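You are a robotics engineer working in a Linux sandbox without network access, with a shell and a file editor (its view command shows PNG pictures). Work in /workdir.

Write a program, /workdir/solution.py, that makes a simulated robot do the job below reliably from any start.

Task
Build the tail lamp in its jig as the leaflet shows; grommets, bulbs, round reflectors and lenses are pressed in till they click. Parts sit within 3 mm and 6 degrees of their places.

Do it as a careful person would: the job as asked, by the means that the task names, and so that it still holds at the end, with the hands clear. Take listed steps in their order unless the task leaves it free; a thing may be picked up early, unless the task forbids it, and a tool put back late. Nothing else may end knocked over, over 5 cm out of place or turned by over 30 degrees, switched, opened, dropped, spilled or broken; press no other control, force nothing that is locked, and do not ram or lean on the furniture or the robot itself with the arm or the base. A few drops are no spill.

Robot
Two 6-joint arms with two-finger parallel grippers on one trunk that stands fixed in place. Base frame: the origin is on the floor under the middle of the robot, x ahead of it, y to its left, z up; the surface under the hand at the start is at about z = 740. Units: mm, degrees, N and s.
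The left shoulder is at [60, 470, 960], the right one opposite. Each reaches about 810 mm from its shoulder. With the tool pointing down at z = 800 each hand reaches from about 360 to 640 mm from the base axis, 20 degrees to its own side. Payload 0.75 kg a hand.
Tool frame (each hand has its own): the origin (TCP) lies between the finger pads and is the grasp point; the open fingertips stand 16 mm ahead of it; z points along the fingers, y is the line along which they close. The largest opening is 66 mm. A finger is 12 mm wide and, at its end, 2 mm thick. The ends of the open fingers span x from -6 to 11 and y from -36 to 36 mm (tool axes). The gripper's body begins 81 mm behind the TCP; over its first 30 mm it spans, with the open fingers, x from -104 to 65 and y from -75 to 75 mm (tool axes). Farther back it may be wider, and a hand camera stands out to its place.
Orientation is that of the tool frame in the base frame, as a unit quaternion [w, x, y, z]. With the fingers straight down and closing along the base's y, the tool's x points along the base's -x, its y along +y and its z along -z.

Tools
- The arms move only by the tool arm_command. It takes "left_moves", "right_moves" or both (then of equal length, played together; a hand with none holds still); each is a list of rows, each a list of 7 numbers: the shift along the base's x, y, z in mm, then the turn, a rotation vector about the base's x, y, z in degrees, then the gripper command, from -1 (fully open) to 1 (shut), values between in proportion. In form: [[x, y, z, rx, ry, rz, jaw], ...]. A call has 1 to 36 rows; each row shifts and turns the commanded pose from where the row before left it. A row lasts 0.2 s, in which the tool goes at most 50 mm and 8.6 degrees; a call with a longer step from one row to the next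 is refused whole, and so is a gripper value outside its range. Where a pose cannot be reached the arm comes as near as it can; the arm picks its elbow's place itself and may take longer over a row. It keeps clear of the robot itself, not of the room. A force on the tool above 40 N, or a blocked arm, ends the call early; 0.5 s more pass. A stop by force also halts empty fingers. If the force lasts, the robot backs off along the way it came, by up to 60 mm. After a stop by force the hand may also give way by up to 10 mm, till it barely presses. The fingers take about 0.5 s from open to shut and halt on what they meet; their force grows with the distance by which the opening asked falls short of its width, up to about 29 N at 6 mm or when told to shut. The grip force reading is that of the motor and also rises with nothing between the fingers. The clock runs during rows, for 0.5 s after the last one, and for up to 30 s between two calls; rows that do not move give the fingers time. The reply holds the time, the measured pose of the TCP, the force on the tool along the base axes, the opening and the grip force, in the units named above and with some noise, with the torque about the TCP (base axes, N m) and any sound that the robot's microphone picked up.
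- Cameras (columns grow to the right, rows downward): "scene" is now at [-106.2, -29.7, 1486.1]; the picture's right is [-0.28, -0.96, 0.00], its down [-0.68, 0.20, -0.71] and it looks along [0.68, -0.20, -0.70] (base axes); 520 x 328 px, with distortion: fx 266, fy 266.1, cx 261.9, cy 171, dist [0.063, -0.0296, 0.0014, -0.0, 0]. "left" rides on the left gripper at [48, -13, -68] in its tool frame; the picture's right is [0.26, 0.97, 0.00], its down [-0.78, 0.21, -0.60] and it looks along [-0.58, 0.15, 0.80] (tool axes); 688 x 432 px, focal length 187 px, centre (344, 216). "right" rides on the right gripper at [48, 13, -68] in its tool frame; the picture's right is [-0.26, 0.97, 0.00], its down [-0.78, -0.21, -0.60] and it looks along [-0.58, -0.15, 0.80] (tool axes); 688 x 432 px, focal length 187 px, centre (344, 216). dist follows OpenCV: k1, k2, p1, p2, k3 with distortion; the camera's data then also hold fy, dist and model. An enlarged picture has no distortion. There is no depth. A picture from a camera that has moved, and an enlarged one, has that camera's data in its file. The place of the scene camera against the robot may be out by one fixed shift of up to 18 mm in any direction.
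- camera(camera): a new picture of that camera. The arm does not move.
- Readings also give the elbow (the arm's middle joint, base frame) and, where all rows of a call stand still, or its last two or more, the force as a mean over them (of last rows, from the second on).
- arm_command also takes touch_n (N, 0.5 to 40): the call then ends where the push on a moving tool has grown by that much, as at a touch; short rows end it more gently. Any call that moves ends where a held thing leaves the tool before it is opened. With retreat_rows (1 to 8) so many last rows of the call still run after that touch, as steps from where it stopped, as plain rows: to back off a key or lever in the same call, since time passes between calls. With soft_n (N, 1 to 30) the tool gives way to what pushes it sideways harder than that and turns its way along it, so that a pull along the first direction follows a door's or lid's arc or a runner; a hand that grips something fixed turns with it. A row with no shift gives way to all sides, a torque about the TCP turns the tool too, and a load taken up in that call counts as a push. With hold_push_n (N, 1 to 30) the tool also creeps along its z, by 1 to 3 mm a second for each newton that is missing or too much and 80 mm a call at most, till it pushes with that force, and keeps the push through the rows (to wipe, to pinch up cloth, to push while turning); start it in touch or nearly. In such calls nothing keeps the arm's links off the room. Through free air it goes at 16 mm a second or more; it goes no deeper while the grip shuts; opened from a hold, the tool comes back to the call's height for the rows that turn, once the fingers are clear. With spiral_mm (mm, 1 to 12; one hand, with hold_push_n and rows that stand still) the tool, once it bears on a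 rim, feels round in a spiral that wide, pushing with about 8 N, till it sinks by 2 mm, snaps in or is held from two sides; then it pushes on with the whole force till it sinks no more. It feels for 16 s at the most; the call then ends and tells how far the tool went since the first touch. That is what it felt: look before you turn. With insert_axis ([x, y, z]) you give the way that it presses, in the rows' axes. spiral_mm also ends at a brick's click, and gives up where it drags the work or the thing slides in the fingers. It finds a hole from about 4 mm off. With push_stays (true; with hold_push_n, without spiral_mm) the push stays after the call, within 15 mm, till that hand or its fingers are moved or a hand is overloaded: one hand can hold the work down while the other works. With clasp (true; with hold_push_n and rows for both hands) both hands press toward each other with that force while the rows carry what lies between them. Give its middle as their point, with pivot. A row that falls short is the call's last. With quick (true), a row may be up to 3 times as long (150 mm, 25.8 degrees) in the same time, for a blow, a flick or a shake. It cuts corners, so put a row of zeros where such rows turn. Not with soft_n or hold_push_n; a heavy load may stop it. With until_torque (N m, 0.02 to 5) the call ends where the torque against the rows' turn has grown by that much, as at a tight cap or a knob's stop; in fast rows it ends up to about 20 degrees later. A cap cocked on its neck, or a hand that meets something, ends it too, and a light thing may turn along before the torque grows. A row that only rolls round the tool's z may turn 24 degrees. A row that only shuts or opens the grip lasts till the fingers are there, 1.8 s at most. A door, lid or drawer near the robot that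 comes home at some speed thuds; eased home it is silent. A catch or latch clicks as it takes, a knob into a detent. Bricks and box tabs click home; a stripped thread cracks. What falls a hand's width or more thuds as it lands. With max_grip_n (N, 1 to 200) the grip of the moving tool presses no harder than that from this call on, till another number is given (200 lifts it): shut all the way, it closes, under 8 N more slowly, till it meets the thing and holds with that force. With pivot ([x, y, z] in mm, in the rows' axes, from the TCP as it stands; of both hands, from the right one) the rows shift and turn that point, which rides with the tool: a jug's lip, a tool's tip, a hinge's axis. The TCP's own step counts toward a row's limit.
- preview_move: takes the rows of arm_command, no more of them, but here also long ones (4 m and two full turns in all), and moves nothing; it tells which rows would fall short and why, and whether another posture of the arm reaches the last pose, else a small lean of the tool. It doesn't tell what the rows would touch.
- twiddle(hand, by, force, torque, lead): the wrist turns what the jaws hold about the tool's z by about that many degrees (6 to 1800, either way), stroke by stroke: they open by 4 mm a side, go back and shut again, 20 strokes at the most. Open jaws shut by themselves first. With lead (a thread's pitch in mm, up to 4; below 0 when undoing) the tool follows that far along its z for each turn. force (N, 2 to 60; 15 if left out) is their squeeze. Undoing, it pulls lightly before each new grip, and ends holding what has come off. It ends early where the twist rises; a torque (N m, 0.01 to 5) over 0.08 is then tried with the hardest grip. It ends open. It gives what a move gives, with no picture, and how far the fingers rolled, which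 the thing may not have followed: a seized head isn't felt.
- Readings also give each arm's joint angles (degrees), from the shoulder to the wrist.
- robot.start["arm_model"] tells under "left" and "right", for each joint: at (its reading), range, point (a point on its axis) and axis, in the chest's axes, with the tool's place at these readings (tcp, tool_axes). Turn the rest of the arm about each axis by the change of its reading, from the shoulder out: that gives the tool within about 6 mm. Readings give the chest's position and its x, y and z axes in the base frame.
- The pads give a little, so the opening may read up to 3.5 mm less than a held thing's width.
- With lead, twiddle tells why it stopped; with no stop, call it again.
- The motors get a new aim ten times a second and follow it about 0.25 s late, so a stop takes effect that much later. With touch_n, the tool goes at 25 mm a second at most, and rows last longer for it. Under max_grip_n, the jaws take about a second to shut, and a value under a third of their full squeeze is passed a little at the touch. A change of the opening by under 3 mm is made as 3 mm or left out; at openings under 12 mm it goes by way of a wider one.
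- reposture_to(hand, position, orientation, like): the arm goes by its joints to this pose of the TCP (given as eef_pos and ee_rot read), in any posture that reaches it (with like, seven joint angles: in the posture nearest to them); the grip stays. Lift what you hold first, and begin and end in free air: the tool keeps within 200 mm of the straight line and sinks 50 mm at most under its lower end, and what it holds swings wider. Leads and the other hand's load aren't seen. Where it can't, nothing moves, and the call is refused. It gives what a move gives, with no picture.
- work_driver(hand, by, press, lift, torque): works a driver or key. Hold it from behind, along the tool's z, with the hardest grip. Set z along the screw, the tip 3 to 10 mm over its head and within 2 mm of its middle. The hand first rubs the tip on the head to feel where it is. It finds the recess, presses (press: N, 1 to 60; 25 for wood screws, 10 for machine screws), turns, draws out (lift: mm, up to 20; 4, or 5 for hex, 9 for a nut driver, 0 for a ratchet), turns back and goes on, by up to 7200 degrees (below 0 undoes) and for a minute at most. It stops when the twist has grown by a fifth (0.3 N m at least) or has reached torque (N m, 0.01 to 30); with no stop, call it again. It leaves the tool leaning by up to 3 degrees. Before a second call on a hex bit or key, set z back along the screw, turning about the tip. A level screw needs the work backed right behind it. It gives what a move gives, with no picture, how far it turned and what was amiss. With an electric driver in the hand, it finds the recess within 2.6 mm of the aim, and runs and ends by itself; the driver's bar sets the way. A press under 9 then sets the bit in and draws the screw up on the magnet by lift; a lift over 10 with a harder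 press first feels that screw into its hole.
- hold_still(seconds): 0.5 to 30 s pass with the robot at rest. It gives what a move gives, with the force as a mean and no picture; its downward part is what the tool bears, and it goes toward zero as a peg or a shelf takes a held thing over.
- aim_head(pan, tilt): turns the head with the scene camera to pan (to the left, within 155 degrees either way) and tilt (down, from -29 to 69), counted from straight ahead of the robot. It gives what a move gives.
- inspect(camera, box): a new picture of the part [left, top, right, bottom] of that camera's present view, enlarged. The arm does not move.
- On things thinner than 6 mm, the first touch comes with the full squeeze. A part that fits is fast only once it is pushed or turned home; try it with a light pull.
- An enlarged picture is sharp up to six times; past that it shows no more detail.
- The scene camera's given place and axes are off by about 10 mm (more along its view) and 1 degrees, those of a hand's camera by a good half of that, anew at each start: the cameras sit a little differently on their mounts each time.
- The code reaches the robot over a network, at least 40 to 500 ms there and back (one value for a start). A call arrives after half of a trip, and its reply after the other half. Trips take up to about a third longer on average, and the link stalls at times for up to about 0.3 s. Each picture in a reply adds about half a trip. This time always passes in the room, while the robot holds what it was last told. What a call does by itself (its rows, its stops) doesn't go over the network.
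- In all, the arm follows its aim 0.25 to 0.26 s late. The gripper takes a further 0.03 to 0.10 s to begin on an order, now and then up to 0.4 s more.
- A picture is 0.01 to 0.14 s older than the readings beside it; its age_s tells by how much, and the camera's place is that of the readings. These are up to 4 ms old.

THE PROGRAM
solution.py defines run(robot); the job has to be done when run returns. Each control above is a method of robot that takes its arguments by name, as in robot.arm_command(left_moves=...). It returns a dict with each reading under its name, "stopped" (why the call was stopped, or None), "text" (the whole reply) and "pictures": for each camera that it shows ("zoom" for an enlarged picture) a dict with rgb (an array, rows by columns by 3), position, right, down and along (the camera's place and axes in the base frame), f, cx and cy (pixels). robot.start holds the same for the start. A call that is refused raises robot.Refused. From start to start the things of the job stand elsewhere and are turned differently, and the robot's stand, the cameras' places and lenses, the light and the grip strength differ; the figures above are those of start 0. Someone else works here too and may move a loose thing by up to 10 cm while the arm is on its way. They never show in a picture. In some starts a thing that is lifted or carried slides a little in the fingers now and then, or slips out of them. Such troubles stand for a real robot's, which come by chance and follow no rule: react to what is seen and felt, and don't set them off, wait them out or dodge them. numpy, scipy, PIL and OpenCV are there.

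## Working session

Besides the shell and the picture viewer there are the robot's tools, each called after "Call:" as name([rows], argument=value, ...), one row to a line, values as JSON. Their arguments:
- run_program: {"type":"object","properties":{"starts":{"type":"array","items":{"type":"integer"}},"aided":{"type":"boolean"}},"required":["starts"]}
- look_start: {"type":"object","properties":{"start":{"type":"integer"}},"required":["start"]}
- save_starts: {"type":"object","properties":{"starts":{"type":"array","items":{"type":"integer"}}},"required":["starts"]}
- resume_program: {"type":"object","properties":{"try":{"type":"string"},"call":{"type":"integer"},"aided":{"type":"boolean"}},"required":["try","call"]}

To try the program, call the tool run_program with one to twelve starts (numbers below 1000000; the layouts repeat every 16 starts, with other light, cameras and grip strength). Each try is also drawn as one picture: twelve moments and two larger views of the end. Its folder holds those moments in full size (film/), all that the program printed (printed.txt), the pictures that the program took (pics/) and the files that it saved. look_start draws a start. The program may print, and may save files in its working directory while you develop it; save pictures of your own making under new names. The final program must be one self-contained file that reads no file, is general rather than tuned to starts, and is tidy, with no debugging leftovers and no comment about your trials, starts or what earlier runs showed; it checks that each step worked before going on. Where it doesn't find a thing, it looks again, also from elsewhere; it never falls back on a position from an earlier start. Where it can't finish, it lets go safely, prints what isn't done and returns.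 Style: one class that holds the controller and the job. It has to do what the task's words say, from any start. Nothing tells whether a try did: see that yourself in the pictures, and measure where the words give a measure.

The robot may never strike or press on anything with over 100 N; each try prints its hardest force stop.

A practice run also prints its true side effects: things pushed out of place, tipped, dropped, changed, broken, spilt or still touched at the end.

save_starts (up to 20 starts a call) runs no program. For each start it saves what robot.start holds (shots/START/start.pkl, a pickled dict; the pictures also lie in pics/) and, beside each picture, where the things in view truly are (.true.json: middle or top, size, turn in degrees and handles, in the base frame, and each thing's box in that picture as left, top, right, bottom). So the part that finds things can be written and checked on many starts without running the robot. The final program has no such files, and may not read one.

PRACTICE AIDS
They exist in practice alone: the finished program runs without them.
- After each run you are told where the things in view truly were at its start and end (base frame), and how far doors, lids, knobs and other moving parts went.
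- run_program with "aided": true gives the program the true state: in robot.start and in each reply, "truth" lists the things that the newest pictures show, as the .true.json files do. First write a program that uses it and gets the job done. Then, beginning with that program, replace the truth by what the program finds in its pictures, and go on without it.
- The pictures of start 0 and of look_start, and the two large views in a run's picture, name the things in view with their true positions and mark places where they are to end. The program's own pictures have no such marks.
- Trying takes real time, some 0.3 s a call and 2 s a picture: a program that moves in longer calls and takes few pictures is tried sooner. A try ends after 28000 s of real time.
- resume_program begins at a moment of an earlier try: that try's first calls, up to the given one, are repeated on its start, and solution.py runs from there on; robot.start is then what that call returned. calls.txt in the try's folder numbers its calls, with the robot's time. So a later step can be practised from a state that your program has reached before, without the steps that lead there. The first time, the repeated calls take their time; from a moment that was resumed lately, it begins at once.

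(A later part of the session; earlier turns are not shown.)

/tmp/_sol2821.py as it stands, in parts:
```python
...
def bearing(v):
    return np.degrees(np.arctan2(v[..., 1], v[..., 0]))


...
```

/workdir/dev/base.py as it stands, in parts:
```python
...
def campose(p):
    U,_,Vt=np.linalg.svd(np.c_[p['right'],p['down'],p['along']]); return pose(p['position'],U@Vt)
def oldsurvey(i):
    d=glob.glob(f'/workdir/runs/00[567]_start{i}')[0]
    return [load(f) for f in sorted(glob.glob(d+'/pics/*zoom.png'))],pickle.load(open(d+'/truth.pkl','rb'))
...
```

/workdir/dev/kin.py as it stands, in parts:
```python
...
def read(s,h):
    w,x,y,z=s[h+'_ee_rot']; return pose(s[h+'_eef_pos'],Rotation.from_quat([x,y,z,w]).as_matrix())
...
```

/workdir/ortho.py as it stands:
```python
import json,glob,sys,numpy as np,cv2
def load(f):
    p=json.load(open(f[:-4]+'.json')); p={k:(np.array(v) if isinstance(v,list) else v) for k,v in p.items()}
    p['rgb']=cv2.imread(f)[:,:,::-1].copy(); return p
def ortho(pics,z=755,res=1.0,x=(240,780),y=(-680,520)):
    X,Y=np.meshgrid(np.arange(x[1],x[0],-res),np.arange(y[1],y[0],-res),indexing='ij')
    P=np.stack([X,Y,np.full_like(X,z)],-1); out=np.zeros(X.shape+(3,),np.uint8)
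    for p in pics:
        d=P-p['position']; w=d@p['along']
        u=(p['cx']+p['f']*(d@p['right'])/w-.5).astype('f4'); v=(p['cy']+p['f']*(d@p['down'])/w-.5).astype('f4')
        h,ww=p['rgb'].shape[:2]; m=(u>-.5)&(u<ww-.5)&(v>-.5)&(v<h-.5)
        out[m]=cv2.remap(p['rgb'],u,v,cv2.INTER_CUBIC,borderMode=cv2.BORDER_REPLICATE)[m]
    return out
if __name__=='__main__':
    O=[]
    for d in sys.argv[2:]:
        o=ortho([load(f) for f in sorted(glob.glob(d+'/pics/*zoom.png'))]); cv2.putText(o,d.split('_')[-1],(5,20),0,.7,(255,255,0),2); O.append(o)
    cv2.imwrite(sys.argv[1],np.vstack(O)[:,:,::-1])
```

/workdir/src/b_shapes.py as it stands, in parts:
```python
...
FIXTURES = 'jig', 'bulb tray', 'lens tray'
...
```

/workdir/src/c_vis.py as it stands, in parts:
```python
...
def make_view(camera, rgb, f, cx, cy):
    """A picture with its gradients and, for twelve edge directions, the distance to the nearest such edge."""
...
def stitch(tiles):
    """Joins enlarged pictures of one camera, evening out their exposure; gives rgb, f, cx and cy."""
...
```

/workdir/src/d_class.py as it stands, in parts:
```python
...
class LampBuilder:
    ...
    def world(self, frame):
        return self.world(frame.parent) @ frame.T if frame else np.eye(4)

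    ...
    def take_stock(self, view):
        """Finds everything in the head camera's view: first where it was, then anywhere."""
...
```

```bash
cd /workdir && cat src/d_class.py
```

```text
# ---------------------------------------------------------------- the controller and the job

PARK = {'left': [200, 620, 1060], 'right': [250, -560, 1080]}
GRID = np.array([180, -820])  # the corner of the 1 mm maps of the bench
GRID_SIZE = 700, 1500
MARGINS = 0, 1.5, 3, 5
REGRASP = 4  # the cost of putting a part down and taking it anew
FRICTION = np.array([0.28, 0.66, 0.46, 0.15, 0.12, 0.3])  # degrees by which a moving joint trails its aim
DROOP = np.array([0, 1.07, 0.91, 0, -0.23, 0])  # degrees by which the joints hang off their aim at mid reach
SAG = np.array([0.63, 1.43, 0.2, 0.3])  # and how that grows with their levers
WOBBLE = np.array([0.8, 0.8, 0.8, 0.25, 0.25, 0.25])  # what the arm model leaves unexplained


class Setback(Exception):
    """A step did not work; it may be tried again after a fresh look."""


class LampBuilder:
    def __init__(self, robot):
        self.robot, self.reply = robot, robot.start
        self.frames, self.covariance = [], np.zeros((0, 0))
        self.head = self.add_frame([12, 12, 12, 1, 1, 1], aimed=False)
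        self.arms = {hand: self.add_arm(hand) for hand in HANDS}
        self.things = [self.add_frame(np.ones(6), name=name, model=KINDS[name], found=False, seat=None)
                       for name in (*FIXTURES, 'housing', *(name for name, _ in SEATS))]
        self.jig, *self.trays, self.housing = self.things[:4]
        self.seats = [Record(name='housing', T=NEST, parent=self.jig, part=None)]
        self.seats += [Record(name=name, T=T, parent=self.housing, part=None) for name, T in SEATS]
        self.grasps = {name: grasps(name) for name in HANDLING}
        self.clicked = False
        self.clutter = np.zeros(GRID_SIZE, 'f4')
        self.bench = np.zeros(GRID_SIZE, 'u1')

    # ------------------------------------------------------------ the filter

    def add_frame(self, spread, parent=None, T=np.eye(4), **traits):
        n = len(self.covariance)
        frame = Record(T=T, parent=parent, at=slice(n, n + len(spread)), J=np.eye(6), errors=None, **traits)
        self.covariance = np.pad(self.covariance, (0, len(spread)))
        self.covariance[frame.at, frame.at] = np.diag(np.square(spread))
        self.frames.append(frame)
        return frame

    def add_arm(self, hand):
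        base = self.add_frame([2, 2, 2.5, 0.1, 0.1, 0.1])
        links = self.add_frame([1, 1, 1.5, 2.5, 2.5, 3, 0.5, 0.5, 0.7, 0.7], base, hand=hand)
        links.errors = np.zeros(10)
        tool = self.add_frame(WOBBLE, links)
        camera = self.add_frame([3.5, 3.5, 4.5, 0.35, 0.35, 0.35], tool, MOUNT[hand])
        arm = Record(hand=hand, links=links, tool=tool, camera=camera, jaw=self.reply[hand + '_opening'], held=None, parked=False)
        links.joints = inverse(hand, self.reading(hand))
        arm.aim = forward(hand, self.balance(links.joints))
        self.bend(links)
        return arm

    def reading(self, hand):
        w, x, y, z = self.reply[hand + '_ee_rot']
        return pose(self.reply[hand + '_eef_pos'], Rotation.from_quat([x, y, z, w]).as_matrix())

    @staticmethod
    def error_terms(joints):
        """How an arm's ten errors, an offset for each joint and a sag for four, add to the joint readings."""
        shoulder, forearm, roll, pitch = np.radians([joints[1] + 11, joints[1] + joints[2], joints[3], joints[4]])
        hand = np.sin(forearm) * np.cos(pitch) + np.cos(forearm) * np.cos(roll) * np.sin(pitch)
        elbow = np.sin(forearm) + 0.25 * hand
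        levers = [0, 1.5 * np.sin(shoulder) + elbow - 1.8, elbow - 0.9, -np.sin(forearm) * np.sin(roll) * np.sin(pitch),
                  np.sin(forearm) * np.cos(roll) * np.cos(pitch) + np.cos(forearm) * np.sin(pitch), 0]
        return np.c_[np.eye(6), np.diag(levers)[:, 1:5]]

    def bend(self, links):
        terms = self.error_terms(links.joints)
        links.T, J = chain(links.hand, links.joints + terms @ links.errors)
        links.J = J @ terms

    def follow(self, arm, T):
        """Takes in a new reading of a tool's pose; the unexplained error fades with the distance moved."""
        joints, at = inverse(arm.hand, T), arm.tool.at
        kept = np.exp(-norm((joints - arm.links.joints) / [25, 25, 40, 60, 60, 90]) - 0.02)
        arm.links.joints = joints
        self.bend(arm.links)
        arm.tool.T = nudge(np.eye(4), kept * gap(np.eye(4), arm.tool.T))
        self.covariance[at] *= kept
        self.covariance[:, at] *= kept
        self.covariance[at, at] += np.diag(WOBBLE ** 2 * (1 - kept ** 2))

    def world(self, frame):
        return self.world(frame.parent) @ frame.T if frame else np.eye(4)

    def middle(self, thing):
        return apply(self.world(thing), thing.model.centre)

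    def relative(self, viewer, frame):
        """The pose of a frame as seen from another, and how it changes with the filter's state."""
        W, H = self.world(frame), np.zeros((6, len(self.covariance)))
        for sign, link in ((1, frame), (-1, viewer)):
            while link:
                H[:, link.at] += sign * adjoint(inv(W) @ self.world(link)) @ link.J
                link = link.parent
        return inv(self.world(viewer)) @ W, H

    def fuse(self, viewer, frame, seen, information):
        """Takes in one measurement of a frame's pose as seen from another."""
        values, vectors = np.linalg.eigh(information)
        root, done = (vectors * np.sqrt(values.clip(0))).T, np.zeros(len(self.covariance))
        for _ in range(3):
            T, H = self.relative(viewer, frame)
            H = root @ H
            gain = self.covariance @ H.T @ inv(H @ self.covariance @ H.T + np.eye(6))
            step = gain @ (H @ done - root @ gap(seen, T)) - done
            done += step
            for link in self.frames:
                if link.errors is None:
                    link.T = nudge(link.T, step[link.at])
                else:
                    link.errors += step[link.at]
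                    self.bend(link)
        self.covariance -= gain @ H @ self.covariance
        self.covariance = (self.covariance + self.covariance.T) / 2

    def loosen(self, thing, spread, about=None):
        """Adds doubt to a thing's pose, in the axes of the world pose `about` (else the base's, at its middle)."""
        A = adjoint(inv(self.world(thing)) @ (pose(self.middle(thing)) if about is None else about)) * spread
        self.covariance[thing.at, thing.at] += A @ A.T

    def assume(self, thing, T, spread, parent=None):
        """Forgets a thing's past and takes it to be about there."""
        thing.T, thing.parent, thing.found = T, parent, True
        self.covariance[thing.at] = self.covariance[:, thing.at] = 0
        self.loosen(thing, spread)

    def attach(self, thing, parent):
        """From now on the thing moves with that frame."""
        thing.T, H = self.relative(parent, thing)
        thing.parent = parent
        self.covariance[thing.at] = H @ self.covariance
        self.covariance[:, thing.at] = self.covariance @ H.T

    # ------------------------------------------------------------ seeing

    @staticmethod
    def camera_pose(picture):
        U, _, V = np.linalg.svd(np.c_[picture['right'], picture['down'], picture['along']])
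        return pose(picture['position'], U @ V)

    def known(self, *but):
        return [thing for thing in self.things if thing.found and not any(thing is other for other in but)]

    def surroundings(self, view, thing, T):
        """What may hide a thing that is expected at T, as a function of where in the picture it proves to be."""
        eye, centre = inv(self.world(view.camera)), apply(T, thing.model.centre)
        riding = [(finger_shape(self.reply[arm.hand + '_opening']), inv(arm.camera.T))
                  for arm in self.arms.values() if arm.camera is view.camera]
        standing = []
        for other in self.known(thing):
            U = eye @ self.world(other)
            at = apply(U, other.model.centre)
            if other.parent is view.camera.parent is not None:
                riding.append((other.model.shape, U))
            elif norm(np.cross(at, unit(centre))) < other.model.radius + thing.model.radius + 10:
                standing.append((other.model.shape[other.name in FIXTURES:], U))
        if view.camera is self.head:
            return lambda _: standing
        return lambda now: riding + [(shape, now @ inv(T) @ U if thing.model.radius > 60 else
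                                      pose(apply(now, thing.model.centre) - centre) @ U) for shape, U in standing]

    def sighting(self, view, frame, model, around):
        T, H = self.relative(view.camera, frame)
        spread = np.linalg.cholesky(2 * H @ self.covariance @ H.T + np.diag([0.2] * 3 + [0.05] * 3))
        return locate(view, model, T, around, spread)

    def observe(self, view, thing, least=0.35):
        """Looks for a thing where it is expected, and takes the sighting in if the outline matches."""
        around = self.surroundings(view, thing, self.relative(view.camera, thing)[0])
        fit = self.sighting(view, thing, thing.model, around)
        if fit.score >= least:
            self.fuse(view.camera, thing, fit.T, fit.information)
        return fit.score >= least

    def look(self, arm, point=None, radius=0):
        """A picture from a hand's camera: all of its view, or enlarged round a point."""
        if point is None:
            picture = self.robot.camera(camera=arm.hand)['pictures'][arm.hand]
        else:
            whole = self.robot.start['pictures'][arm.hand]
            at, half = apply(inv(self.world(arm.camera)), point), np.array(whole['rgb'].shape[1::-1]) / 2
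            reach = half * np.clip(whole['f'] * radius * norm(at) / at[2] ** 2 / half[1], 1 / 6, 1)
            centre = (half + whole['f'] * at[:2] / at[2]).clip(reach, 2 * half - reach)
            box = np.r_[centre - reach, centre + reach].round().astype(int).tolist()
            picture = self.robot.inspect(camera=arm.hand, box=box)['pictures']['zoom']
        self.follow(arm, self.camera_pose(picture) @ inv(MOUNT[arm.hand]))
        return make_view(arm.camera, *(picture[key] for key in ('rgb', 'f', 'cx', 'cy')))

    def floor_at(self, point):
        """The height of the bench, tray, jig or housing under a point."""
        height = BENCH
        for thing in self.known():
            if thing.model.radius > 100 and thing.parent in (None, self.jig):
                W = self.world(thing)
                at = tuple(apply(inv(W), point)[:2])
                for solid in thing.model.shape:
                    if solid.radius > 50 and solid.points[:, 2].max() < 25 and cv2.pointPolygonTest(
                            cv2.convexHull(solid.points[:, :2].astype('f4')), at, True) > -5:
                        height = max(height, W[2, 3] + solid.points[:, 2].max())
        return height

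    def recognise(self, view, thing, pixel):
        """The best reading of a patch of colour as this thing, lying in any way."""
        model, eye, colour = thing.model, self.world(view.camera), view.colours[thing.model.colour]
        ray = eye[:3, :3] @ np.r_[(pixel - view.centre) / view.f, 1]
        ray /= ray[2]
        floor = self.floor_at(eye[:3, 3] + ray * (BENCH + 9 + model.shape[0].centre[2] - eye[2, 3]))
        floor = BENCH if thing.name in FIXTURES else floor
        best, around = Record(merit=-9, score=0, colour=0), None

        def grounded(W):
            return pose(ray * (floor - apply(W, model.points)[:, 2].min())) @ W

        def likelihood(W):
            return 0.05 * (lean(W) < 8) - 0.012 * np.clip(abs(lean(W) - model.rests).min() - 5, 0, 15)

        for group in attitudes(model):
            guesses = []
            for R in group:
                heart = apply(R, model.centre if model.radius > 40 else model.shape[0].centre)
                T = inv(eye) @ grounded(pose(eye[:3, 3] - heart) @ R)
                around, size = around or self.surroundings(view, thing, T), model.radius * view.f / T[2, 3]
                score, T = slide(view, model, T, around(T), colour, 0.4 * size)
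                guesses.append((score + likelihood(R), grounded(eye @ T)))
            for _, W in sorted(guesses, key=lambda guess: -guess[0])[:5]:
                tilt = 5 if 1 < lean(W) < 179 else 1
                side, deep = 1 + 0.03 * model.radius, 8 if thing.name in FIXTURES else 3
                spread = adjoint(inv(W) @ pose(apply(W, model.centre))) * [side, side, deep, tilt, tilt, 5]
                fit = locate(view, model, inv(eye) @ W, around, spread)
                fit.world, fit.tilt = grounded(eye @ fit.T), tilt
                fit.colour = np.r_[sample(colour, skin(view, model, fit.T, around(fit.T))), 0].mean(dtype=float)
                inner, outer = (silhouette(view, [(model.shape, fit.T)], mm * size / model.radius) for mm in (1, 5))
                fit.spill = np.r_[view.strange[outer > inner], 0].mean() * (thing.name not in FIXTURES)
                fit.merit = ((fit.score - 0.25) * np.sqrt(fit.length / size / 8) + 0.4 * fit.colour - 0.6 * fit.spill
                             + likelihood(fit.world) + self.rib_bonus(view, thing, fit.T))
                best = max(best, fit, key=lambda option: option.merit)
            if best.score > 0.7 and best.spill < 0.1 and thing.name != 'reflector':
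                break
        return best

    @staticmethod
    def rib_bonus(view, thing, T):
        """An amber lens is nearly square; its ribs run along its y."""
        if thing.name != 'amber lens':
            return 0
        top = np.mgrid[-14:14:29j, -14:14:29j, 36:37].reshape(3, -1).T
        uv = project(view, apply(T, top))
        slopes = np.stack([sample(g, uv).sum(1) for g in view.gradients], 1)
        across, along = (np.var((slopes * unit(project(view, apply(T, top + axis)) - uv)).sum(1)) for axis in np.eye(3)[:2])
        return 0.15 * (across - along) / (across + along + 1e-12)

    def find(self, view, name):
        """Looks all over the head camera's view for the missing things of one kind."""
        model, tried = KINDS[name], []
        missing = [thing for thing in self.things if thing.name == name and not thing.found]
        while missing:
            colour = view.colours[model.colour] * view.workplace * self.unexplained(view)
            if model.radius < 40:
                bulk = cv2.morphologyEx(cv2.dilate(view.strange, disc(2)), cv2.MORPH_OPEN, np.ones((75, 75), 'u1'))
                colour *= 1 - bulk
            radius = 0.75 * model.radius * view.f / 930
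            for pixel in blobs(colour, radius, len(missing) + (2 if model.radius > 40 else 7)):
                if all(norm(pixel - fit.pixel) > 0.3 * radius for fit in tried):
                    tried.append(self.recognise(view, missing[0], pixel))
                    tried[-1].pixel = pixel
                    if tried[-1].merit > 0.7 and tried[-1].spill < 0.15:
                        break
            fits = [fit for fit in tried if fit.score > 0.3 and fit.merit > (0.15 if name in FIXTURES else 0.3) and all(
                norm(apply(fit.world, model.centre) - self.middle(other)) > 0.8 * model.radius
                for other in self.known() if other.model.colour == model.colour)]
            if not fits:
                return
            fit, thing = max(fits, key=lambda option: option.merit), missing.pop(0)
            if name in FIXTURES:
                level = shift(*fit.world[:2, 3], BENCH) @ turn(z=bearing(fit.world[:, 0]))
                self.assume(thing, level, [30, 30, 0.2, 0.05, 0.05, 10])
            else:
                self.assume(thing, fit.world, [20, 20, 3, 2 * fit.tilt, 2 * fit.tilt, 10])
            self.fuse(self.head, thing, fit.T, fit.information)
            thing.fit = fit

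    def unexplained(self, view, *but):
        """The pixels that no known thing covers; those that show neither bench nor board are marked strange."""
        eye = inv(self.world(view.camera))
        free = 1 - silhouette(view, [([solid for solid in thing.model.shape if solid.colour not in ('wood', 'brown')],
                                      eye @ self.world(thing)) for thing in self.known(*but)], 1)
        view.strange = free * (sum(view.colours[name] for name in ('bench', 'wood', 'brown')) < 0.4)
        return free

    def take_stock(self, view):
        """Finds everything in the head camera's view: first where it was, then anywhere."""
        view.colours = colour_maps(view.rgb)
        green = cv2.morphologyEx((view.colours['bench'] > 0.5).astype('u1'), cv2.MORPH_OPEN, disc(8))
        _, labels, stats, _ = cv2.connectedComponentsWithStats(green)
        view.workplace = np.zeros(green.shape, 'u1')
        cv2.fillConvexPoly(view.workplace, cv2.convexHull(cv2.findNonZero(green * (stats[labels, 4] > 20000))), 1)
        loose = [thing for thing in self.known() if thing.parent is None]
        for thing in loose:
            thing.found = self.observe(view, thing, max(0.35, thing.fit.score - 0.15))
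        for name in (*FIXTURES, 'red lens', 'amber lens', 'housing', 'reflector', 'amber bulb', 'bowl', 'white bulb',
                     'collar', 'grommet'):
            self.find(view, name)
        self.map_clutter(view)

    def map_clutter(self, view):
        """Maps the bench top, and how tall at most the things are that do not belong to the job."""
        eye = inv(self.world(self.head))
        explained = silhouette(view, [(thing.model.shape, eye @ self.world(thing)) for thing in self.known()], 4)
        strange = cv2.morphologyEx((view.colours['bench'] < 0.5) * (1 - explained), cv2.MORPH_OPEN, disc(4))
        strange = cv2.morphologyEx(strange, cv2.MORPH_CLOSE, disc(6))
        cells = np.dstack([*np.mgrid[:GRID_SIZE[0]:2, :GRID_SIZE[1]:2] + GRID[:, None, None],
                           np.full(np.array(GRID_SIZE) // 2, BENCH)])
        uv = project(view, apply(eye, cells))
        seen = ((uv > 15) & (uv < view.size - 15)).all(2)
        bench = seen & (sample(view.workplace, uv) > 0)
        solid, height = seen & (np.cumsum(bench.any(1)) > 0)[:, None], np.zeros(seen.shape, 'f4')
        for z in range(0, 250, 5):
            solid &= sample(strange, project(view, apply(eye, cells + (0, 0, z)))) > 0
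            height[solid] = z
        self.bench, self.clutter = (a.repeat(2, 0).repeat(2, 1) for a in (bench.astype('u1'), height))
```

```bash
cd /workdir && cat src/e_move.py src/f_plan.py src/g_job.py
```

```text
    # ------------------------------------------------------------ moving

    def tool(self, arm):
        return self.world(arm.tool)

    def pinch(self, arm):
        return apply(self.tool(arm), PINCH)

    def opening(self, arm):
        return self.reply[arm.hand + '_opening']

    def joints_for(self, arm, T):
        """The joint readings at which the tool truly is at T."""
        joints = inverse(arm.hand, inv(arm.links.parent.T) @ T @ inv(arm.tool.T))
        return joints - self.error_terms(joints - arm.links.errors[:6]) @ arm.links.errors

    def command(self, arm, aims, rest=0, **options):
        """Sends an arm through joint aims, one row each where that is slow enough; tells whether it got through."""
        rows, jaw = [], float(np.clip(1 - arm.jaw / 33, -1, 1))
        for joints in aims:
            T = forward(arm.hand, joints)
            step = np.r_[T[:3, 3] - arm.aim[:3, 3], rotvec(T @ inv(arm.aim))]
            parts = int(max(norm(step[:3]) / 48, norm(step[3:]) / 8.4)) + 1
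            rows += [[*(step / parts).tolist(), jaw]] * parts
            arm.aim = T
        rows += [[0, 0, 0, 0, 0, 0, jaw]] * rest
        for first in range(0, len(rows), 36):
            self.reply = self.robot.arm_command(**{arm.hand + '_moves': rows[first:first + 36]}, **options)
            self.follow(arm, self.reading(arm.hand))
            self.clicked |= 'click' in self.reply['text']
            if self.reply['stopped']:
                arm.aim = self.reading(arm.hand)
                return False
        return True

    def balance(self, joints):
        """The aim under which the joints stay at these readings."""
        return joints - DROOP - self.error_terms(joints)[:, 6:] @ SAG

    def trace(self, arm, path, rest=1):
        """Moves the tool through true poses, aiming each joint ahead by what its friction will hold back."""
        route = np.array([arm.links.joints] + [self.joints_for(arm, T) for T in path])
        ahead = (4 * np.diff(route, axis=0)).clip(-FRICTION, FRICTION)
        if not self.command(arm, [self.balance(q) + lead for q, lead in zip(route[1:], ahead)], rest):
            raise Setback(f'the {arm.hand} arm was stopped: {self.reply["stopped"]}')
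        return arm.links.joints - route[-1]

    def glide(self, arm, T, speed=10, rest=1):
        """A straight move at `speed` mm a row."""
        start = self.tool(arm)
        step = gap(start, T)
        rows = int(max(norm(step[:3]) / speed, norm(step[3:]) / 6)) + 1
        return self.trace(arm, [nudge(start, step * (k + 1) / rows) for k in range(rows)], rest)

    def settle(self, arm, T, within=0.8, point=PINCH, tries=6):
        """Moves through free air to T and corrects until a point of the tool is that near to its place."""
        for _ in range(tries):
            trust = 0.3 if norm(gap(self.tool(arm), T)) < 8 else 0.1
            self.glide(arm, T)
            arm.aim = nudge(arm.aim, trust * gap(T, self.tool(arm)).clip(-3, 3))
            if norm((apply(self.tool(arm), point) - apply(T, point)) * (1, 1, 0.5)) < within:
                break

    def grip(self, arm, opening):
        arm.jaw = min(opening, 66)
        if not self.command(arm, [], 3):
            self.command(arm, [], 3)

    def travel(self, arm, goal, opening=None):
        """Goes up, across and down to a pose, high enough for the hand and its load to clear everything."""
        for other in self.arms.values():
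            if other is not arm and not other.parked:
                self.park(other)
        arm.parked = False
        self.cross(arm, goal, opening)

    def park(self, arm):
        self.cross(arm, pose(PARK[arm.hand]) @ turn(y=180))
        arm.parked = True

    def cross(self, arm, goal, opening=None):
        start, relief = self.tool(arm), self.relief(arm.held)[-1]
        first, last = inverse(arm.hand, start), inverse(arm.hand, goal)
        rows = int(max(norm(goal[:3, 3] - start[:3, 3]) / 36, norm(gap(start, goal)[3:]) / 7, abs(last - first).max() / 9)) + 1
        path = [forward(arm.hand, q) for q in np.linspace(first, last, rows + 1)]
        points = np.vstack([*hand_points(self.opening(arm)), hand_points(opening or self.opening(arm))[0]]
                           + ([apply(arm.held.T, arm.held.model.points)] if arm.held else []))
        lift = [(sample(relief.T, P[:, :2] - GRID) - P[:, 2]).max() + 10 for P in (apply(T, points) for T in path)]
        cruise = min(max(T[2, 3] + up for T, up in zip(path, lift)), BENCH + 230)
        path = [shift(z=max(cruise - T[2, 3], 0)) @ T for T in path]
        rise, fall = path[0][2, 3] - start[2, 3], path[-1][2, 3] - goal[2, 3]
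        path = path[:1] * (2 if rise > 5 else 0) + path[1:] + path[-1:] * int(fall > 15)
        if opening:
            arm.jaw = opening
        self.trace(arm, path + [shift(z=z) @ goal for z in np.linspace(fall, 0, int(np.ceil(fall / 20)) + 1)[1:]])

    def push(self, arm, T, force, rows=3):
        """Bears down with about that force while the tool, in touch, is kept over T."""
        joints = self.joints_for(arm, T)
        load = torques(arm.hand, joints, [0, 0, -force]) / STIFFNESS
        slip = (4 * (self.joints_for(arm, shift(z=-2) @ T) - arm.links.joints)).clip(-FRICTION, FRICTION)
        start, end = inverse(arm.hand, arm.aim), self.balance(joints) + load + slip
        return self.command(arm, np.linspace(start, end, rows + 1)[1:], 1)

    def ease(self, arm):
        """Takes the push off, so that nothing springs when the fingers open."""
        self.command(arm, [self.balance(arm.links.joints)], 1)

    # ------------------------------------------------------------ planning

    def relief(self, *but):
        """Height maps of all that stands on the bench, each grown by one of the margins."""
        height = np.full(GRID_SIZE, BENCH, 'f4')
        quads = np.concatenate([np.zeros((0, 4, 3))] + [
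            apply(W, solid.quads[solid.normals @ W[2, :3] > 0.15])
            for thing in self.known(*but) for W in [self.world(thing)] for solid in thing.model.shape])
        corners, tops = ((quads[..., 1::-1] - GRID[::-1]) * 8).round().astype('i4'), quads[..., 2].max(1)
        for k in np.argsort(tops):
            cv2.fillConvexPoly(height, corners[k], tops[k], shift=3)
        height = np.maximum(height, BENCH + self.clutter)
        return [cv2.dilate(height, disc(margin)) + margin for margin in MARGINS]

    @staticmethod
    def crowding(relief, tools, opening):
        """How near to things the hand comes at each of these poses: 0 when clear, infinite when it touches."""
        cost = np.zeros(len(tools))
        fingers, body = hand_points(opening)
        for points, levels in ((fingers, zip(relief, (0, 0, 0, 0), (np.inf, 2, 0.7, 0.2))),
                               (body, zip(relief[-1:] * 3, (0, 6, 15), (np.inf, 1, 0.3)))):
            P = points @ tools[:, :3, :3].transpose(0, 2, 1) + tools[:, None, :3, 3]
            for height, room, price in levels:
                cost[(P[..., 2] - sample(height.T, P[..., :2] - GRID) < room).any(1)] += price
        return cost

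    def pose_costs(self, relief, tools, opening):
        """For each hand, what it costs to come down on each of these tool poses; without a relief, reach alone."""
        slant, roll = 180 - lean(tools), np.degrees(np.arcsin(abs(tools[:, 2, 1]).clip(0, 1)))
        costs, fair = np.full((2, len(tools)), np.inf), np.flatnonzero((slant < 54) & (roll < 27))
        if len(fair):
            costs[:, fair] = ([np.maximum(strain(hand, tools[fair]), strain(hand, shift(z=30) @ tools[fair])) for hand in HANDS]
                              + (slant[fair] / 45) ** 4 + (roll[fair] / 20) ** 2)
        fair = np.flatnonzero(np.isfinite(costs).any(0))
        if relief:
            costs[:, fair] += self.crowding(relief, tools[fair], min(opening, 66))
        return costs

    def place_costs(self, relief, name, W, fitting=False):
        """For each hand and each grasp that differs by more than a likeness, the cost of having a part at W."""
        G = self.grasps[name]
        costs = self.pose_costs(relief, W @ G, HANDLING[name].width + (6 if fitting else 9))
        if fitting:
            tilt = np.degrees(np.arctan2(-G[:, 2, 0], -G[:, 2, 2]))
            costs = costs + ((tilt - (15 if 'bulb' in name else 5)) / 35) ** 2
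        return costs.reshape(2, KINDS[name].symmetry or 36, -1)

    def resting_places(self, relief, part):
        """Poses on free, flat spots where a part can be put down in order to take it anew."""
        model, height = part.model, relief[0]
        flat = (cv2.dilate(height, disc(1)) - cv2.erode(height, disc(1)) < 1) & (height < BENCH + 11) & (self.bench > 0)
        room = cv2.distanceTransform(flat.astype('u1'), cv2.DIST_L2, 3)[::5, ::5]
        free = room > norm(model.points[:, :2], axis=1).max() + 8
        spots, room, places = np.argwhere(free) * 5 + GRID, room[free], []
        if not len(spots):
            return places
        reach = np.array([norm(spots - SHOULDER[hand][:2], axis=1) for hand in HANDS])
        far = norm(spots - self.middle(part)[:2], axis=1)
        wishes = [reach.max(0)] + [abs(reach[k] - ideal) + 0.3 * far for k in (0, 1) for ideal in (380, 480)]
        tilts = [0] + [90] * (part.name.endswith('bulb') or part.name == 'reflector') + [66] * (part.name == 'bowl')
        for k in {np.argmin(wish - 2 * room.clip(0, 70)) for wish in wishes}:
            for tilt in tilts:
                for yaw in range(0, 360 if tilt else 360 // (model.symmetry or 360), 30):
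                    R = turn(z=yaw) @ turn(x=tilt) @ pose(-model.centre)
                    floor = height[tuple(spots[k] - GRID)]
                    places.append(shift(*spots[k], floor - apply(R, model.points)[:, 2].min()) @ R)
        return places

    def plan(self, part, seat):
        """The first leg of the cheapest way to the seat: the arm, the grasp, and where to put the part down, if at all."""
        relief, name = self.relief(part), part.name
        take = self.place_costs(relief, name, self.world(part))
        onward = [self.place_costs(relief, name, self.world(seat), True).min(1)]
        places = [None]
        if (take.min(1) + onward[0]).min() > REGRASP + 1:
            places += self.resting_places(relief, part)
        if len(places) > 1:
            stops = np.array([self.place_costs(relief, name, W).min(1) for W in places[1:]])
            rest = onward[0]
            for _ in range(3):
                through = stops + REGRASP + (stops + rest).min((1, 2), keepdims=True)
                rest = np.minimum(rest, through.min(0))
            onward += list(through)
        total = np.array(onward) + take.min(1)
        place, hand, grasp = np.unravel_index(total.argmin(), total.shape)
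        return Record(cost=total.min(), part=part, seat=seat, arm=self.arms[HANDS[hand]], stop=places[place],
                      grasp=self.grasps[name][take[hand, :, grasp].argmin() * total.shape[2] + grasp])

    def release_pose(self, arm, W):
        """The likeness of the held part with which the hand best puts it at W."""
        options = likenesses(arm.held.model)
        costs = self.pose_costs(self.relief(arm.held), shift(z=1.5) @ W @ options @ inv(arm.held.T),
                                HANDLING[arm.held.name].width + 6)[HANDS.index(arm.hand)]
        return options[costs.argmin()] if np.isfinite(costs.min()) else None

    # ------------------------------------------------------------ looking round

    def survey(self):
        """Takes the hands out of the way and finds everything on the bench."""
        for arm in self.arms.values():
            if not arm.parked:
                self.park(arm)
        if not self.head.aimed:
            self.reply = self.robot.aim_head(pan=0, tilt=52)
        tiles = [self.robot.inspect(camera='scene', box=[x, y, x + 104, y + 65])['pictures']['zoom']
                 for y in (106, 167) for x in (108, 200, 292, 384)]
        if not self.head.aimed:
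            self.head.T, self.head.aimed = self.camera_pose(tiles[0]), True
        self.take_stock(make_view(self.head, *stitch(tiles)))

    def viewpoint(self, arm, target, azimuth, tilt, distance, slope):
        """The tool pose that has the hand's camera that far from a point, looking down on it at that slope."""
        heading = pose(target) @ turn(z=azimuth)
        eye = apply(heading @ turn(y=slope), [-distance, 0, 0])
        return pose(eye) @ turn(z=azimuth) @ turn(y=180 - tilt) @ pose(-arm.camera.T[:3, 3])

    def orient(self, view, *but):
        """Places a hand's picture by the large things that it shows."""
        eye = inv(self.world(view.camera))
        shown = [(len(outline(view, thing.model.shape, eye @ self.world(thing))[0]), thing)
                 for thing in self.known(*but) if thing.model.radius > 100 and thing.parent is not view.camera.parent]
        return [thing for count, thing in sorted(shown, key=lambda item: -item[0])[:2]
                if count > 100 and self.observe(view, thing)]

    def calibrate(self, arm):
        """Learns where the hand's camera sits by the fingers, and the arm's errors by the things on the bench."""
        landmark = self.housing if arm.hand == 'left' else self.trays[0]
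        for thing, swing, tilt, opening in ((self.jig, 0, 15, 66), (landmark, 30, 0, 24), (self.jig, -35, 30, 66),
                                            (landmark, -30, 25, 66), (self.jig, 40, 10, 66)):
            target = self.middle(thing if thing.found else self.jig)
            azimuth = bearing(target - SHOULDER[arm.hand]) + swing
            T = self.viewpoint(arm, target, azimuth, tilt, 230, 50)
            while strain(arm.hand, T) > 1 and norm(T[:2, 3] - SHOULDER[arm.hand][:2]) > 450:
                T[:2, 3] -= 10 * unit(T[:2, 3] - SHOULDER[arm.hand][:2])
            self.travel(arm, T, opening)
            if swing in (0, 30):
                fingers = kind(finger_shape(self.opening(arm))[:2])
                view = self.look(arm, apply(self.tool(arm), [4, 0, 0]), 25 + opening / 4)
                fit = self.sighting(view, arm.tool, fingers, lambda _: [])
                if fit.score > 0.35:
                    self.fuse(arm.camera, arm.tool, fit.T, fit.information)
            self.orient(self.look(arm))

    # ------------------------------------------------------------ handling

    def examine(self, arm, part, azimuth):
        """Looks at a loose part from the side and finds out just how it lies."""
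        centre, relief, options = self.middle(part), self.relief(), []
        for swing in (0, -30, 30, -60, 60, -100, 100):
            for tilt, slope in ((20, 42), (5, 50), (5, 65)):
                T = self.viewpoint(arm, centre, azimuth + swing, tilt, 165 + part.model.radius / 2, slope)
                eye = inv(T @ arm.camera.T)
                covered = hidden(apply(eye @ self.world(part), part.model.points[::7]),
                                 [(thing.model.shape, eye @ self.world(thing)) for thing in self.known(part)]).mean()
                options.append((min(strain(arm.hand, T), 50) + self.crowding(relief, T[None], 66)[0] + 4 * covered
                                + (swing / 70) ** 2 + slope / 50, T))
        self.travel(arm, min(options, key=lambda option: option[0])[1], 66)
        view = self.look(arm, centre, part.model.radius + 25)
        self.orient(view, part)
        if part.model.radius < 40:
            view.colours = colour_maps(view.rgb)
            self.unexplained(view, part)
            heart = apply(self.relative(arm.camera, part)[0], part.model.shape[0].centre)
            fit = self.recognise(view, part, project(view, heart))
            if fit.score < 0.35:
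                raise Setback(f'the {part.name} is not where it was seen')
            self.assume(part, fit.world, [10, 10, 1.5, 2 * fit.tilt, 2 * fit.tilt, 10])
            self.fuse(arm.camera, part, fit.T, fit.information)
        elif not self.observe(view, part):
            raise Setback(f'the {part.name} is not where it was seen')

    def holds(self, arm):
        return -5 < self.opening(arm) - HANDLING[arm.held.name].width < 3

    def take(self, arm, part, grasp):
        """Comes down on a part, shuts the fingers on it and checks by their opening that they have it."""
        width = HANDLING[part.name].width

        def above(height):
            T = self.world(part) @ grasp
            return pose(height * unit(np.eye(3)[2] - T[2, 1] * T[:3, 1])) @ T

        top = apply(self.world(part), part.model.points)[:, 2].max() - apply(above(0), PINCH)[2]
        self.travel(arm, above(top + 28), 66)
        self.loosen(part, [0.5, 0.5, 0, 0, 0, 0.5])
        if not self.observe(self.look(arm, self.middle(part), part.model.radius + 8), part):
            raise Setback(f'the {part.name} is not where it was seen')
        arm.jaw = min(width + 9, 66)
        self.settle(arm, above(top + 9), 1.5, tries=3)
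        self.settle(arm, above(0), 1.2, tries=3)
        self.grip(arm, 0)
        arm.held = part
        self.attach(part, arm.tool)
        if not self.holds(arm):
            raise Setback(f'the fingers did not close on the {part.name}')
        self.loosen(part, [0.7, 1.5, 0.5, 3, 2, 3], self.tool(arm) @ pose(PINCH))

    def lift(self, arm, height=30):
        self.glide(arm, shift(z=height) @ self.tool(arm), rest=0)

    def let_go(self, arm, parent=None):
        """Opens the fingers a little and draws them up and away."""
        part, arm.held = arm.held, None
        self.ease(arm)
        self.attach(part, parent)
        self.loosen(part, [1, 1, 2, 4, 4, 3])
        self.grip(arm, HANDLING[part.name].width + 6)
        self.lift(arm, 38)

    def offset(self, part, seat):
        """The shift of a part from its place, and the least turn that would bring it there."""
        D = inv(self.world(seat)) @ self.world(part)
        angle = norm(rotvec(likenesses(part.model) @ D), axis=1).min() if part.model.symmetry else lean(D)
        return D[:3, 3], angle

    def sight(self, arm, seat):
        """Measures the held part and its place in one picture."""
        part = arm.held
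        between = (self.middle(part) + self.world(seat)[:3, 3]) / 2
        view = self.look(arm, between, part.model.radius + 22)
        self.loosen(part, [0.3, 0.1, 0.3, 0.5, 2, 0.5], self.tool(arm) @ pose(PINCH))
        return self.observe(view, part), self.observe(view, seat.parent)
```

```bash
cd /workdir && cat mk.sh dev/base.py dev/ed.py dev/harness.py dev/t4.py dev/t6.py dev/x1.py; ls runs v start0/pics pics
```

```text
#!/bin/bash
cd /workdir; if [ -n "$1" ]; then cat src/*.py dev/harness.py "$@" > solution.py; else cat src/*.py > solution.py; fi; python3 -m py_compile solution.py; wc -l solution.py
import sys,glob,json,pickle,time,os
os.environ.setdefault('OMP_NUM_THREADS','1'); os.environ.setdefault('OPENBLAS_NUM_THREADS','1')
open('/tmp/_sol%d.py'%os.getpid(),'w').write(SRC:=''.join(open(f).read() for f in sorted(glob.glob('/workdir/src/*.py'))))
exec(compile(SRC,'/tmp/_sol%d.py'%os.getpid(),'exec'))
sys.path.insert(0,'/workdir')
from ortho import load
np.set_printoptions(precision=2,suppress=True,linewidth=170)
def campose(p):
    U,_,Vt=np.linalg.svd(np.c_[p['right'],p['down'],p['along']]); return pose(p['position'],U@Vt)
def oldsurvey(i):
    d=glob.glob(f'/workdir/runs/00[567]_start{i}')[0]
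    return [load(f) for f in sorted(glob.glob(d+'/pics/*zoom.png'))],pickle.load(open(d+'/truth.pkl','rb'))
def draw(view,bodies,sc=1,img=None,step=3,gamma=.75):
    img=cv2.resize((255*(view.rgb/255)**gamma).astype('u1'),None,fx=sc,fy=sc,interpolation=cv2.INTER_CUBIC) if img is None else img
    cols=[(0,255,0),(0,255,255),(255,0,255),(255,255,0)]
    for k,(m,T) in enumerate(bodies):
        P,D,_=outline(view,m,T,bodies[:k]+bodies[k+1:],step=step/sc)
        uv=((project(view,apply(T,P))+.5)*sc).astype(int); img[uv[:,1],uv[:,0]]=cols[k%4]
    return img
def sheet(I,cols,name='v/a.png',sc=1):
    I=[cv2.resize(i,None,fx=sc,fy=sc,interpolation=cv2.INTER_AREA) for i in I]
    h=max(i.shape[0] for i in I); w=max(i.shape[1] for i in I); M=np.zeros((-(-len(I)//cols)*h,cols*w,3),'u1')
    for k,i in enumerate(I): M[k//cols*h:k//cols*h+i.shape[0],k%cols*w:k%cols*w+i.shape[1]]=i
    cv2.imwrite(name,M[:,:,::-1])
def sub(f,*pairs):
    f='/workdir/src/'+f+'.py' if '/' not in f else f; s=open(f).read()
    for a,b in zip(pairs[::2],pairs[1::2]):
        assert s.count(a)==1,(s.count(a),a); s=s.replace(a,b)
    open(f,'w').write(s)
def redef(f,text):
    """replace function(s) by name"""
    import re
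    f='/workdir/src/'+f+'.py'; s=open(f).read(); text=text.strip('\n')
    ind=re.match(r' *',text).group(); name=re.search(r'def (\w+)',text).group(1)
    m=re.search(r'^(%s@staticmethod\n)?%sdef %s\(.*\n(?:(?:%s .*)?\n)*'%(ind,ind,name,ind),s,re.M); assert m,name
    tail=len(m.group())-len(m.group().rstrip('\n'))
    open(f,'w').write(s[:m.start()]+text+'\n'*tail+s[m.end():])


# ======================= dev harness
import pickle, time, sys, traceback
np.set_printoptions(precision=2, suppress=True, linewidth=200)
class Recorder:
    def __init__(s, robot): s.r = robot; s.start = robot.start; s.log = [('start', {}, s.pack(robot.start))]
    def pack(s, a):
        a = dict(a); a['pictures'] = {k: dict(p, rgb=cv2.imencode('.png', p['rgb'])[1]) for k, p in (a.get('pictures') or {}).items()}; return a
    def __getattr__(s, name):
        def call(**k):
            a = getattr(s.r, name)(**k); s.log.append((name, k, s.pack(a))); return a
        return call
def run(robot):
    r = Recorder(robot)
    try: main(r)
    except Exception: traceback.print_exc(file=sys.stdout)
    pickle.dump(r.log, open('log.pkl', 'wb'))
exec(open('dev/base.py').read())
N={'lamp jig':'jig','lamp housing':'housing','reflector bowl':'bowl','steel collar':'collar','round reflector':'reflector'}
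for i in map(int,sys.argv[1:]):
    tiles,tr=oldsurvey(i); b=LampBuilder(Record(start=pickle.load(open(f'shots/{i}/start.pkl','rb')))); b.head.T=campose(tiles[0]); t0=time.time()
    v=make_view(b.head,*stitch(tiles)); b.take_stock(v)
    j=tr[0]; b.fuse(None,b.jig,pose(j['centre'])@turn(z=j['yaw'])@pose(-b.jig.model.centre),np.diag([4,4,0,0,0,4.]))
    out=[]
    for t in tr:
        n=N.get(t['name'],t['name']); c=[x for x in b.known() if x.name==n]
        if n not in KINDS or not c: continue
        x=min(c,key=lambda x:norm(b.middle(x)-t['centre'])); W=b.world(x); P=apply(W,x.model.points); d=b.middle(x)-t['centre']; dt=lean(W)-t['tilt']
        s=x.model.symmetry; dy=((bearing(W[:,0])-t['yaw']+180/s)%(360/s)-180/s) if s and t['tilt']<10 else 0
        if norm(d)>8 or abs(dt)>8 or abs(dy)>8: out.append('%s%s d%s tilt %d/%d dy %d sc %.2f'%(n,t['centre'][:2],d.round(),lean(W),t['tilt'],dy,x.fit.score))
    print(i,'%.0fs'%(time.time()-t0),'missing',[x.name for x in b.things if not x.found],'low',['%s %.2f %.2f'%(x.name,x.fit.score,x.fit.merit) for x in b.known() if x.fit.merit<.55],*['\n    '+o for o in out],flush=True)
    eye=inv(b.head.T); im=draw(v,[(x.model.shape,eye@b.world(x)) for x in b.known()],step=1.5,gamma=1)
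    for x in b.known(): cv2.putText(im,'%s%d/%d'%(x.name[:1],100*x.fit.score,lean(x.T)),tuple(project(v,apply(eye,b.middle(x))).astype(int)+[12,-12]),0,.42,(0,0,255),1)
    cv2.imwrite(f'v/s{i}.png',im[:,:,::-1]); b.robot=None; b.reply={k:x for k,x in b.reply.items() if k!='pictures'}; pickle.dump(b.__dict__,open(f'v/state{i}.pkl','wb'))
exec(open('dev/base.py').read())
def state(i):
    b=LampBuilder(Record(start=pickle.load(open(f'shots/{i}/start.pkl','rb')))); g=b.grasps; b.__dict__.update(pickle.load(open(f'v/state{i}.pkl','rb'))); b.grasps=g; return b
def tiltof(G): return np.degrees(np.arctan2(-G[2,0],-G[2,2]))
if __name__=='__main__':
  for i in map(int,sys.argv[1:]):
    b=state(i); t0=time.time(); out=[]
    if hasattr(b,'plan_slide'):
        p=b.plan_slide()
        if p: out.append('JIG %s %s->%s y%d %.0fs'%(p.arm.hand,b.middle(b.jig)[:2].round(),apply(p.goal,b.jig.model.centre)[:2].round(),gap(b.jig.T,p.goal)[5],time.time()-t0)); b.jig.T=p.goal
    for s in b.seats:
        c=[b.plan(p,s) for p in b.known() if p.name==s.name and not p.seat][:1]
        if not c: out.append(s.name+'?'); continue
        p=min(c,key=lambda p:p.cost); out.append('%s:%s%d%s/%.1f'%(s.name[:1]+s.name[-1],p.arm.hand[0].upper(),tiltof(p.grasp),'*' if p.stop is not None else '',p.cost))
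        p.part.T,p.part.parent,p.part.seat=s.T,s.parent,s
    print(i,*out,'%.0fs'%(time.time()-t0),flush=True)
def main(r):
    b=LampBuilder(r); rs=np.random.RandomState(1); D=[]
    for h in HANDS:
        arm=b.arms[h]; s=1 if h=='left' else -1
        for k in range(16):
            while True:
                a=s*rs.uniform(-55,5); d=rs.uniform(250,680); p=SHOULDER[h]+rot([0,0,a])@[d,0,rs.uniform(-100,-70)]
                T=pose(p)@turn(z=a+rs.uniform(-40,40))@turn(y=180-rs.uniform(0,35))
                if strain(h,T)<1 and p[0]<(400 if p[1]>250 else 540): break
            b.glide(arm,shift(z=30)@T,35); e=[]
            for j in range(4):
                q0=arm.links.joints; b.settle(arm,T,tries=1); m=arm.links.joints-b.joints_for(arm,T); e.append(b.pinch(arm)-apply(T,PINCH)); D.append((h,j,q0,inverse(h,arm.aim),arm.links.joints,m,e[-1]))
        b.glide(arm,pose(PARK[h])@turn(y=180),35)
    pickle.dump(D,open('D.pkl','wb'))
    for j in range(4):
        E=np.array([d[6] for d in D if d[1]==j]); M=np.array([d[5] for d in D if d[1]==j]); S=np.array([np.sign(d[4]-d[5]-d[2]) for d in D if d[1]==j]); print(j,E.mean(0),E.std(0),'joint',M.std(0),(M*S).mean(0),'P(<.8)',np.mean(norm(E*(1,1,.5),axis=1)<.8))
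    # print(os.getcwd(),os.path.exists('/workdir/NOTES.md'),os.cpu_count()); t=time.time(); [forward('left',np.ones(6)) for i in range(5000)]; print(time.time()-t)
pics:

runs:
002_start1
003_start0
004_start0
005_start0
005_start3
006_start1
006_start2
006_start4
006_start5
006_start6
006_start7
006_start8
007_start10
007_start11
007_start12
007_start13
007_start14
007_start15
007_start9
008_start0
009_start0
009_start10
009_start3
010_start0
011_start0
012_start0
013_start0
014_start0
014_start1
015_start2

start0/pics:
000_left.json
000_left.png
000_right.json
000_right.png
000_scene.json
000_scene.png

v:
a.png
b.png
c4.txt
o1
o2
s0.png
s1.png
s10.png
s11.png
s12.png
s13.png
s14.png
s15.png
s2.png
s3.png
s4.png
s5.png
s6.png
s7.png
s8.png
s9.png
scenes0.png
scenes1.png
state0.pkl
state1.pkl
state10.pkl
state11.pkl
state12.pkl
state13.pkl
state14.pkl
state15.pkl
state2.pkl
state3.pkl
state4.pkl
state5.pkl
state6.pkl
state7.pkl
state8.pkl
state9.pkl
```

View /workdir/v/s0.png

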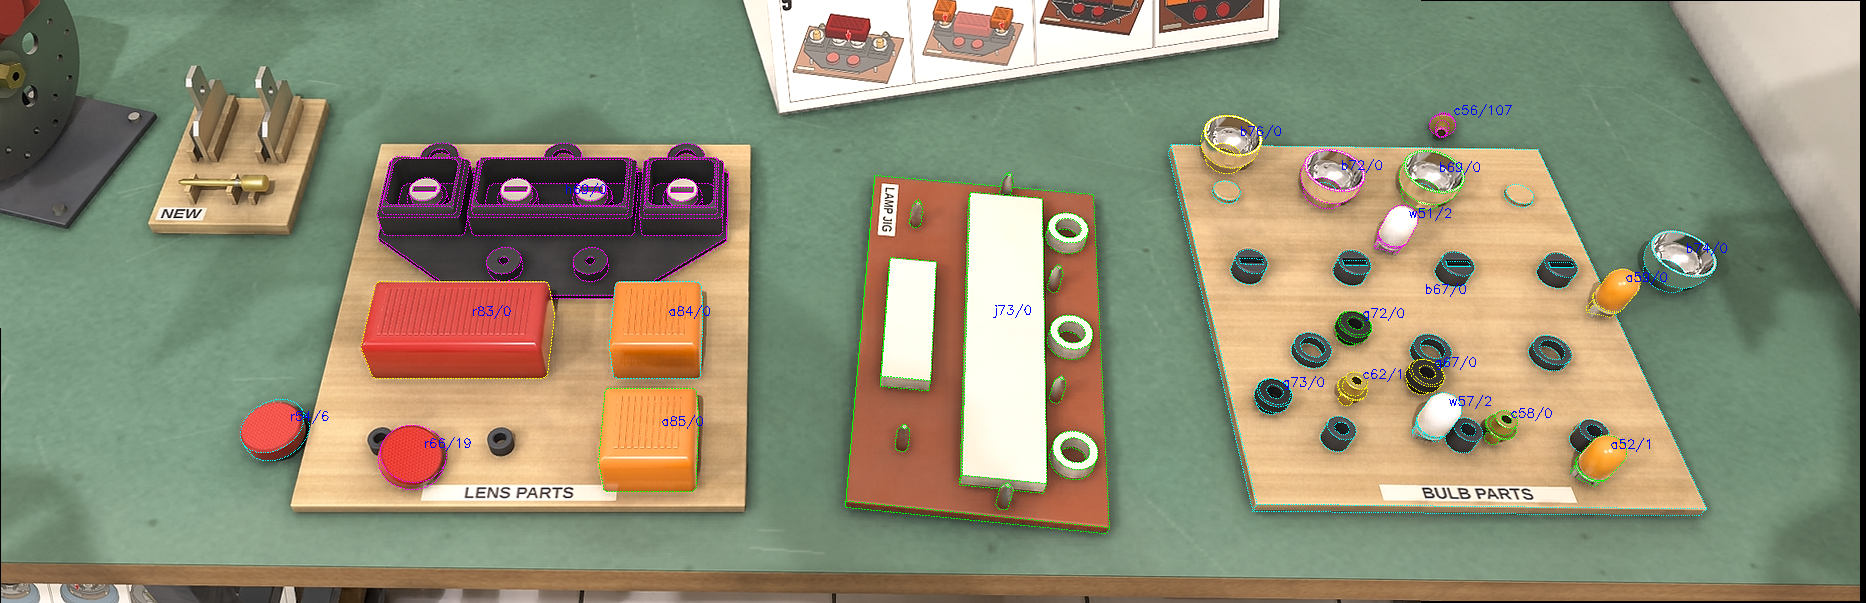

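View /workdir/start0/pics/000_scene.png

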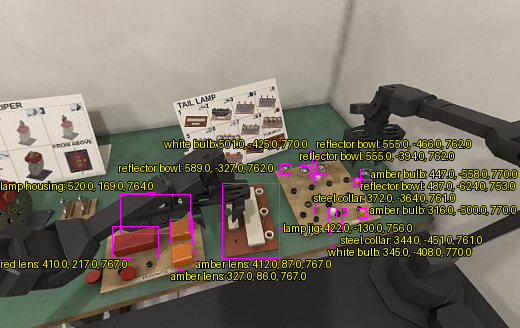

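```bash
cd /workdir && cat > dev/t7.py <<'EOF'
exec(open('dev/base.py').read())
for i in map(int,sys.argv[1:]):
    tiles,tr=oldsurvey(i); b=LampBuilder(Record(start=pickle.load(open(f'shots/{i}/start.pkl','rb')))); b.head.T=campose(tiles[0]); t0=time.time()
    v=make_view(b.head,*stitch(tiles))
    orig=b.recognise
    def rec(view,thing,pixel):
        f=orig(view,thing,pixel); print(thing.name,pixel,'sc %.2f merit %.2f col %.2f'%(f.score,f.merit,f.colour),f.world[:3,3].round(),bearing(f.world[:,0]).round(),'%.1f'%(time.time()-t0)); return f
    b.recognise=rec
    of=b.find
    b.find=lambda view,name: of(view,name) if name in FIXTURES else None
    b.take_stock(v)
    print([ (t['name'],t['centre'],t['yaw']) for t in tr if 'tray' in t['name'] or 'housing' in t['name']])
EOF
python3 dev/t7.py 0 3
```

```text
jig [937.5 433.5] sc 0.73 merit 1.11 col 0.82 [ 411. -142.  742.] 174.0 2.4
bulb tray [1387.  314.] sc 0.68 merit 0.99 col 0.90 [ 449. -438.  742.] -0.0 3.3
lens tray [1387.  314.] sc 0.64 merit 0.79 col 0.89 [ 447. -437.  742.] 179.0 3.9
[('lamp housing', [520.0, 169.0, 764.0], -89.0)]
jig [958. 310.] sc 0.68 merit 1.04 col 0.84 [489. -44. 741.] -90.0 2.4
bulb tray [1277.5  305.5] sc 0.66 merit 0.93 col 0.78 [ 448. -339.  743.] -0.0 3.3
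lens tray [1277.5  305.5] sc 0.56 merit 0.71 col 0.90 [ 446. -339.  742.] 180.0 3.9
[('lamp housing', [581.0, 319.0, 764.0], 91.0)]
```

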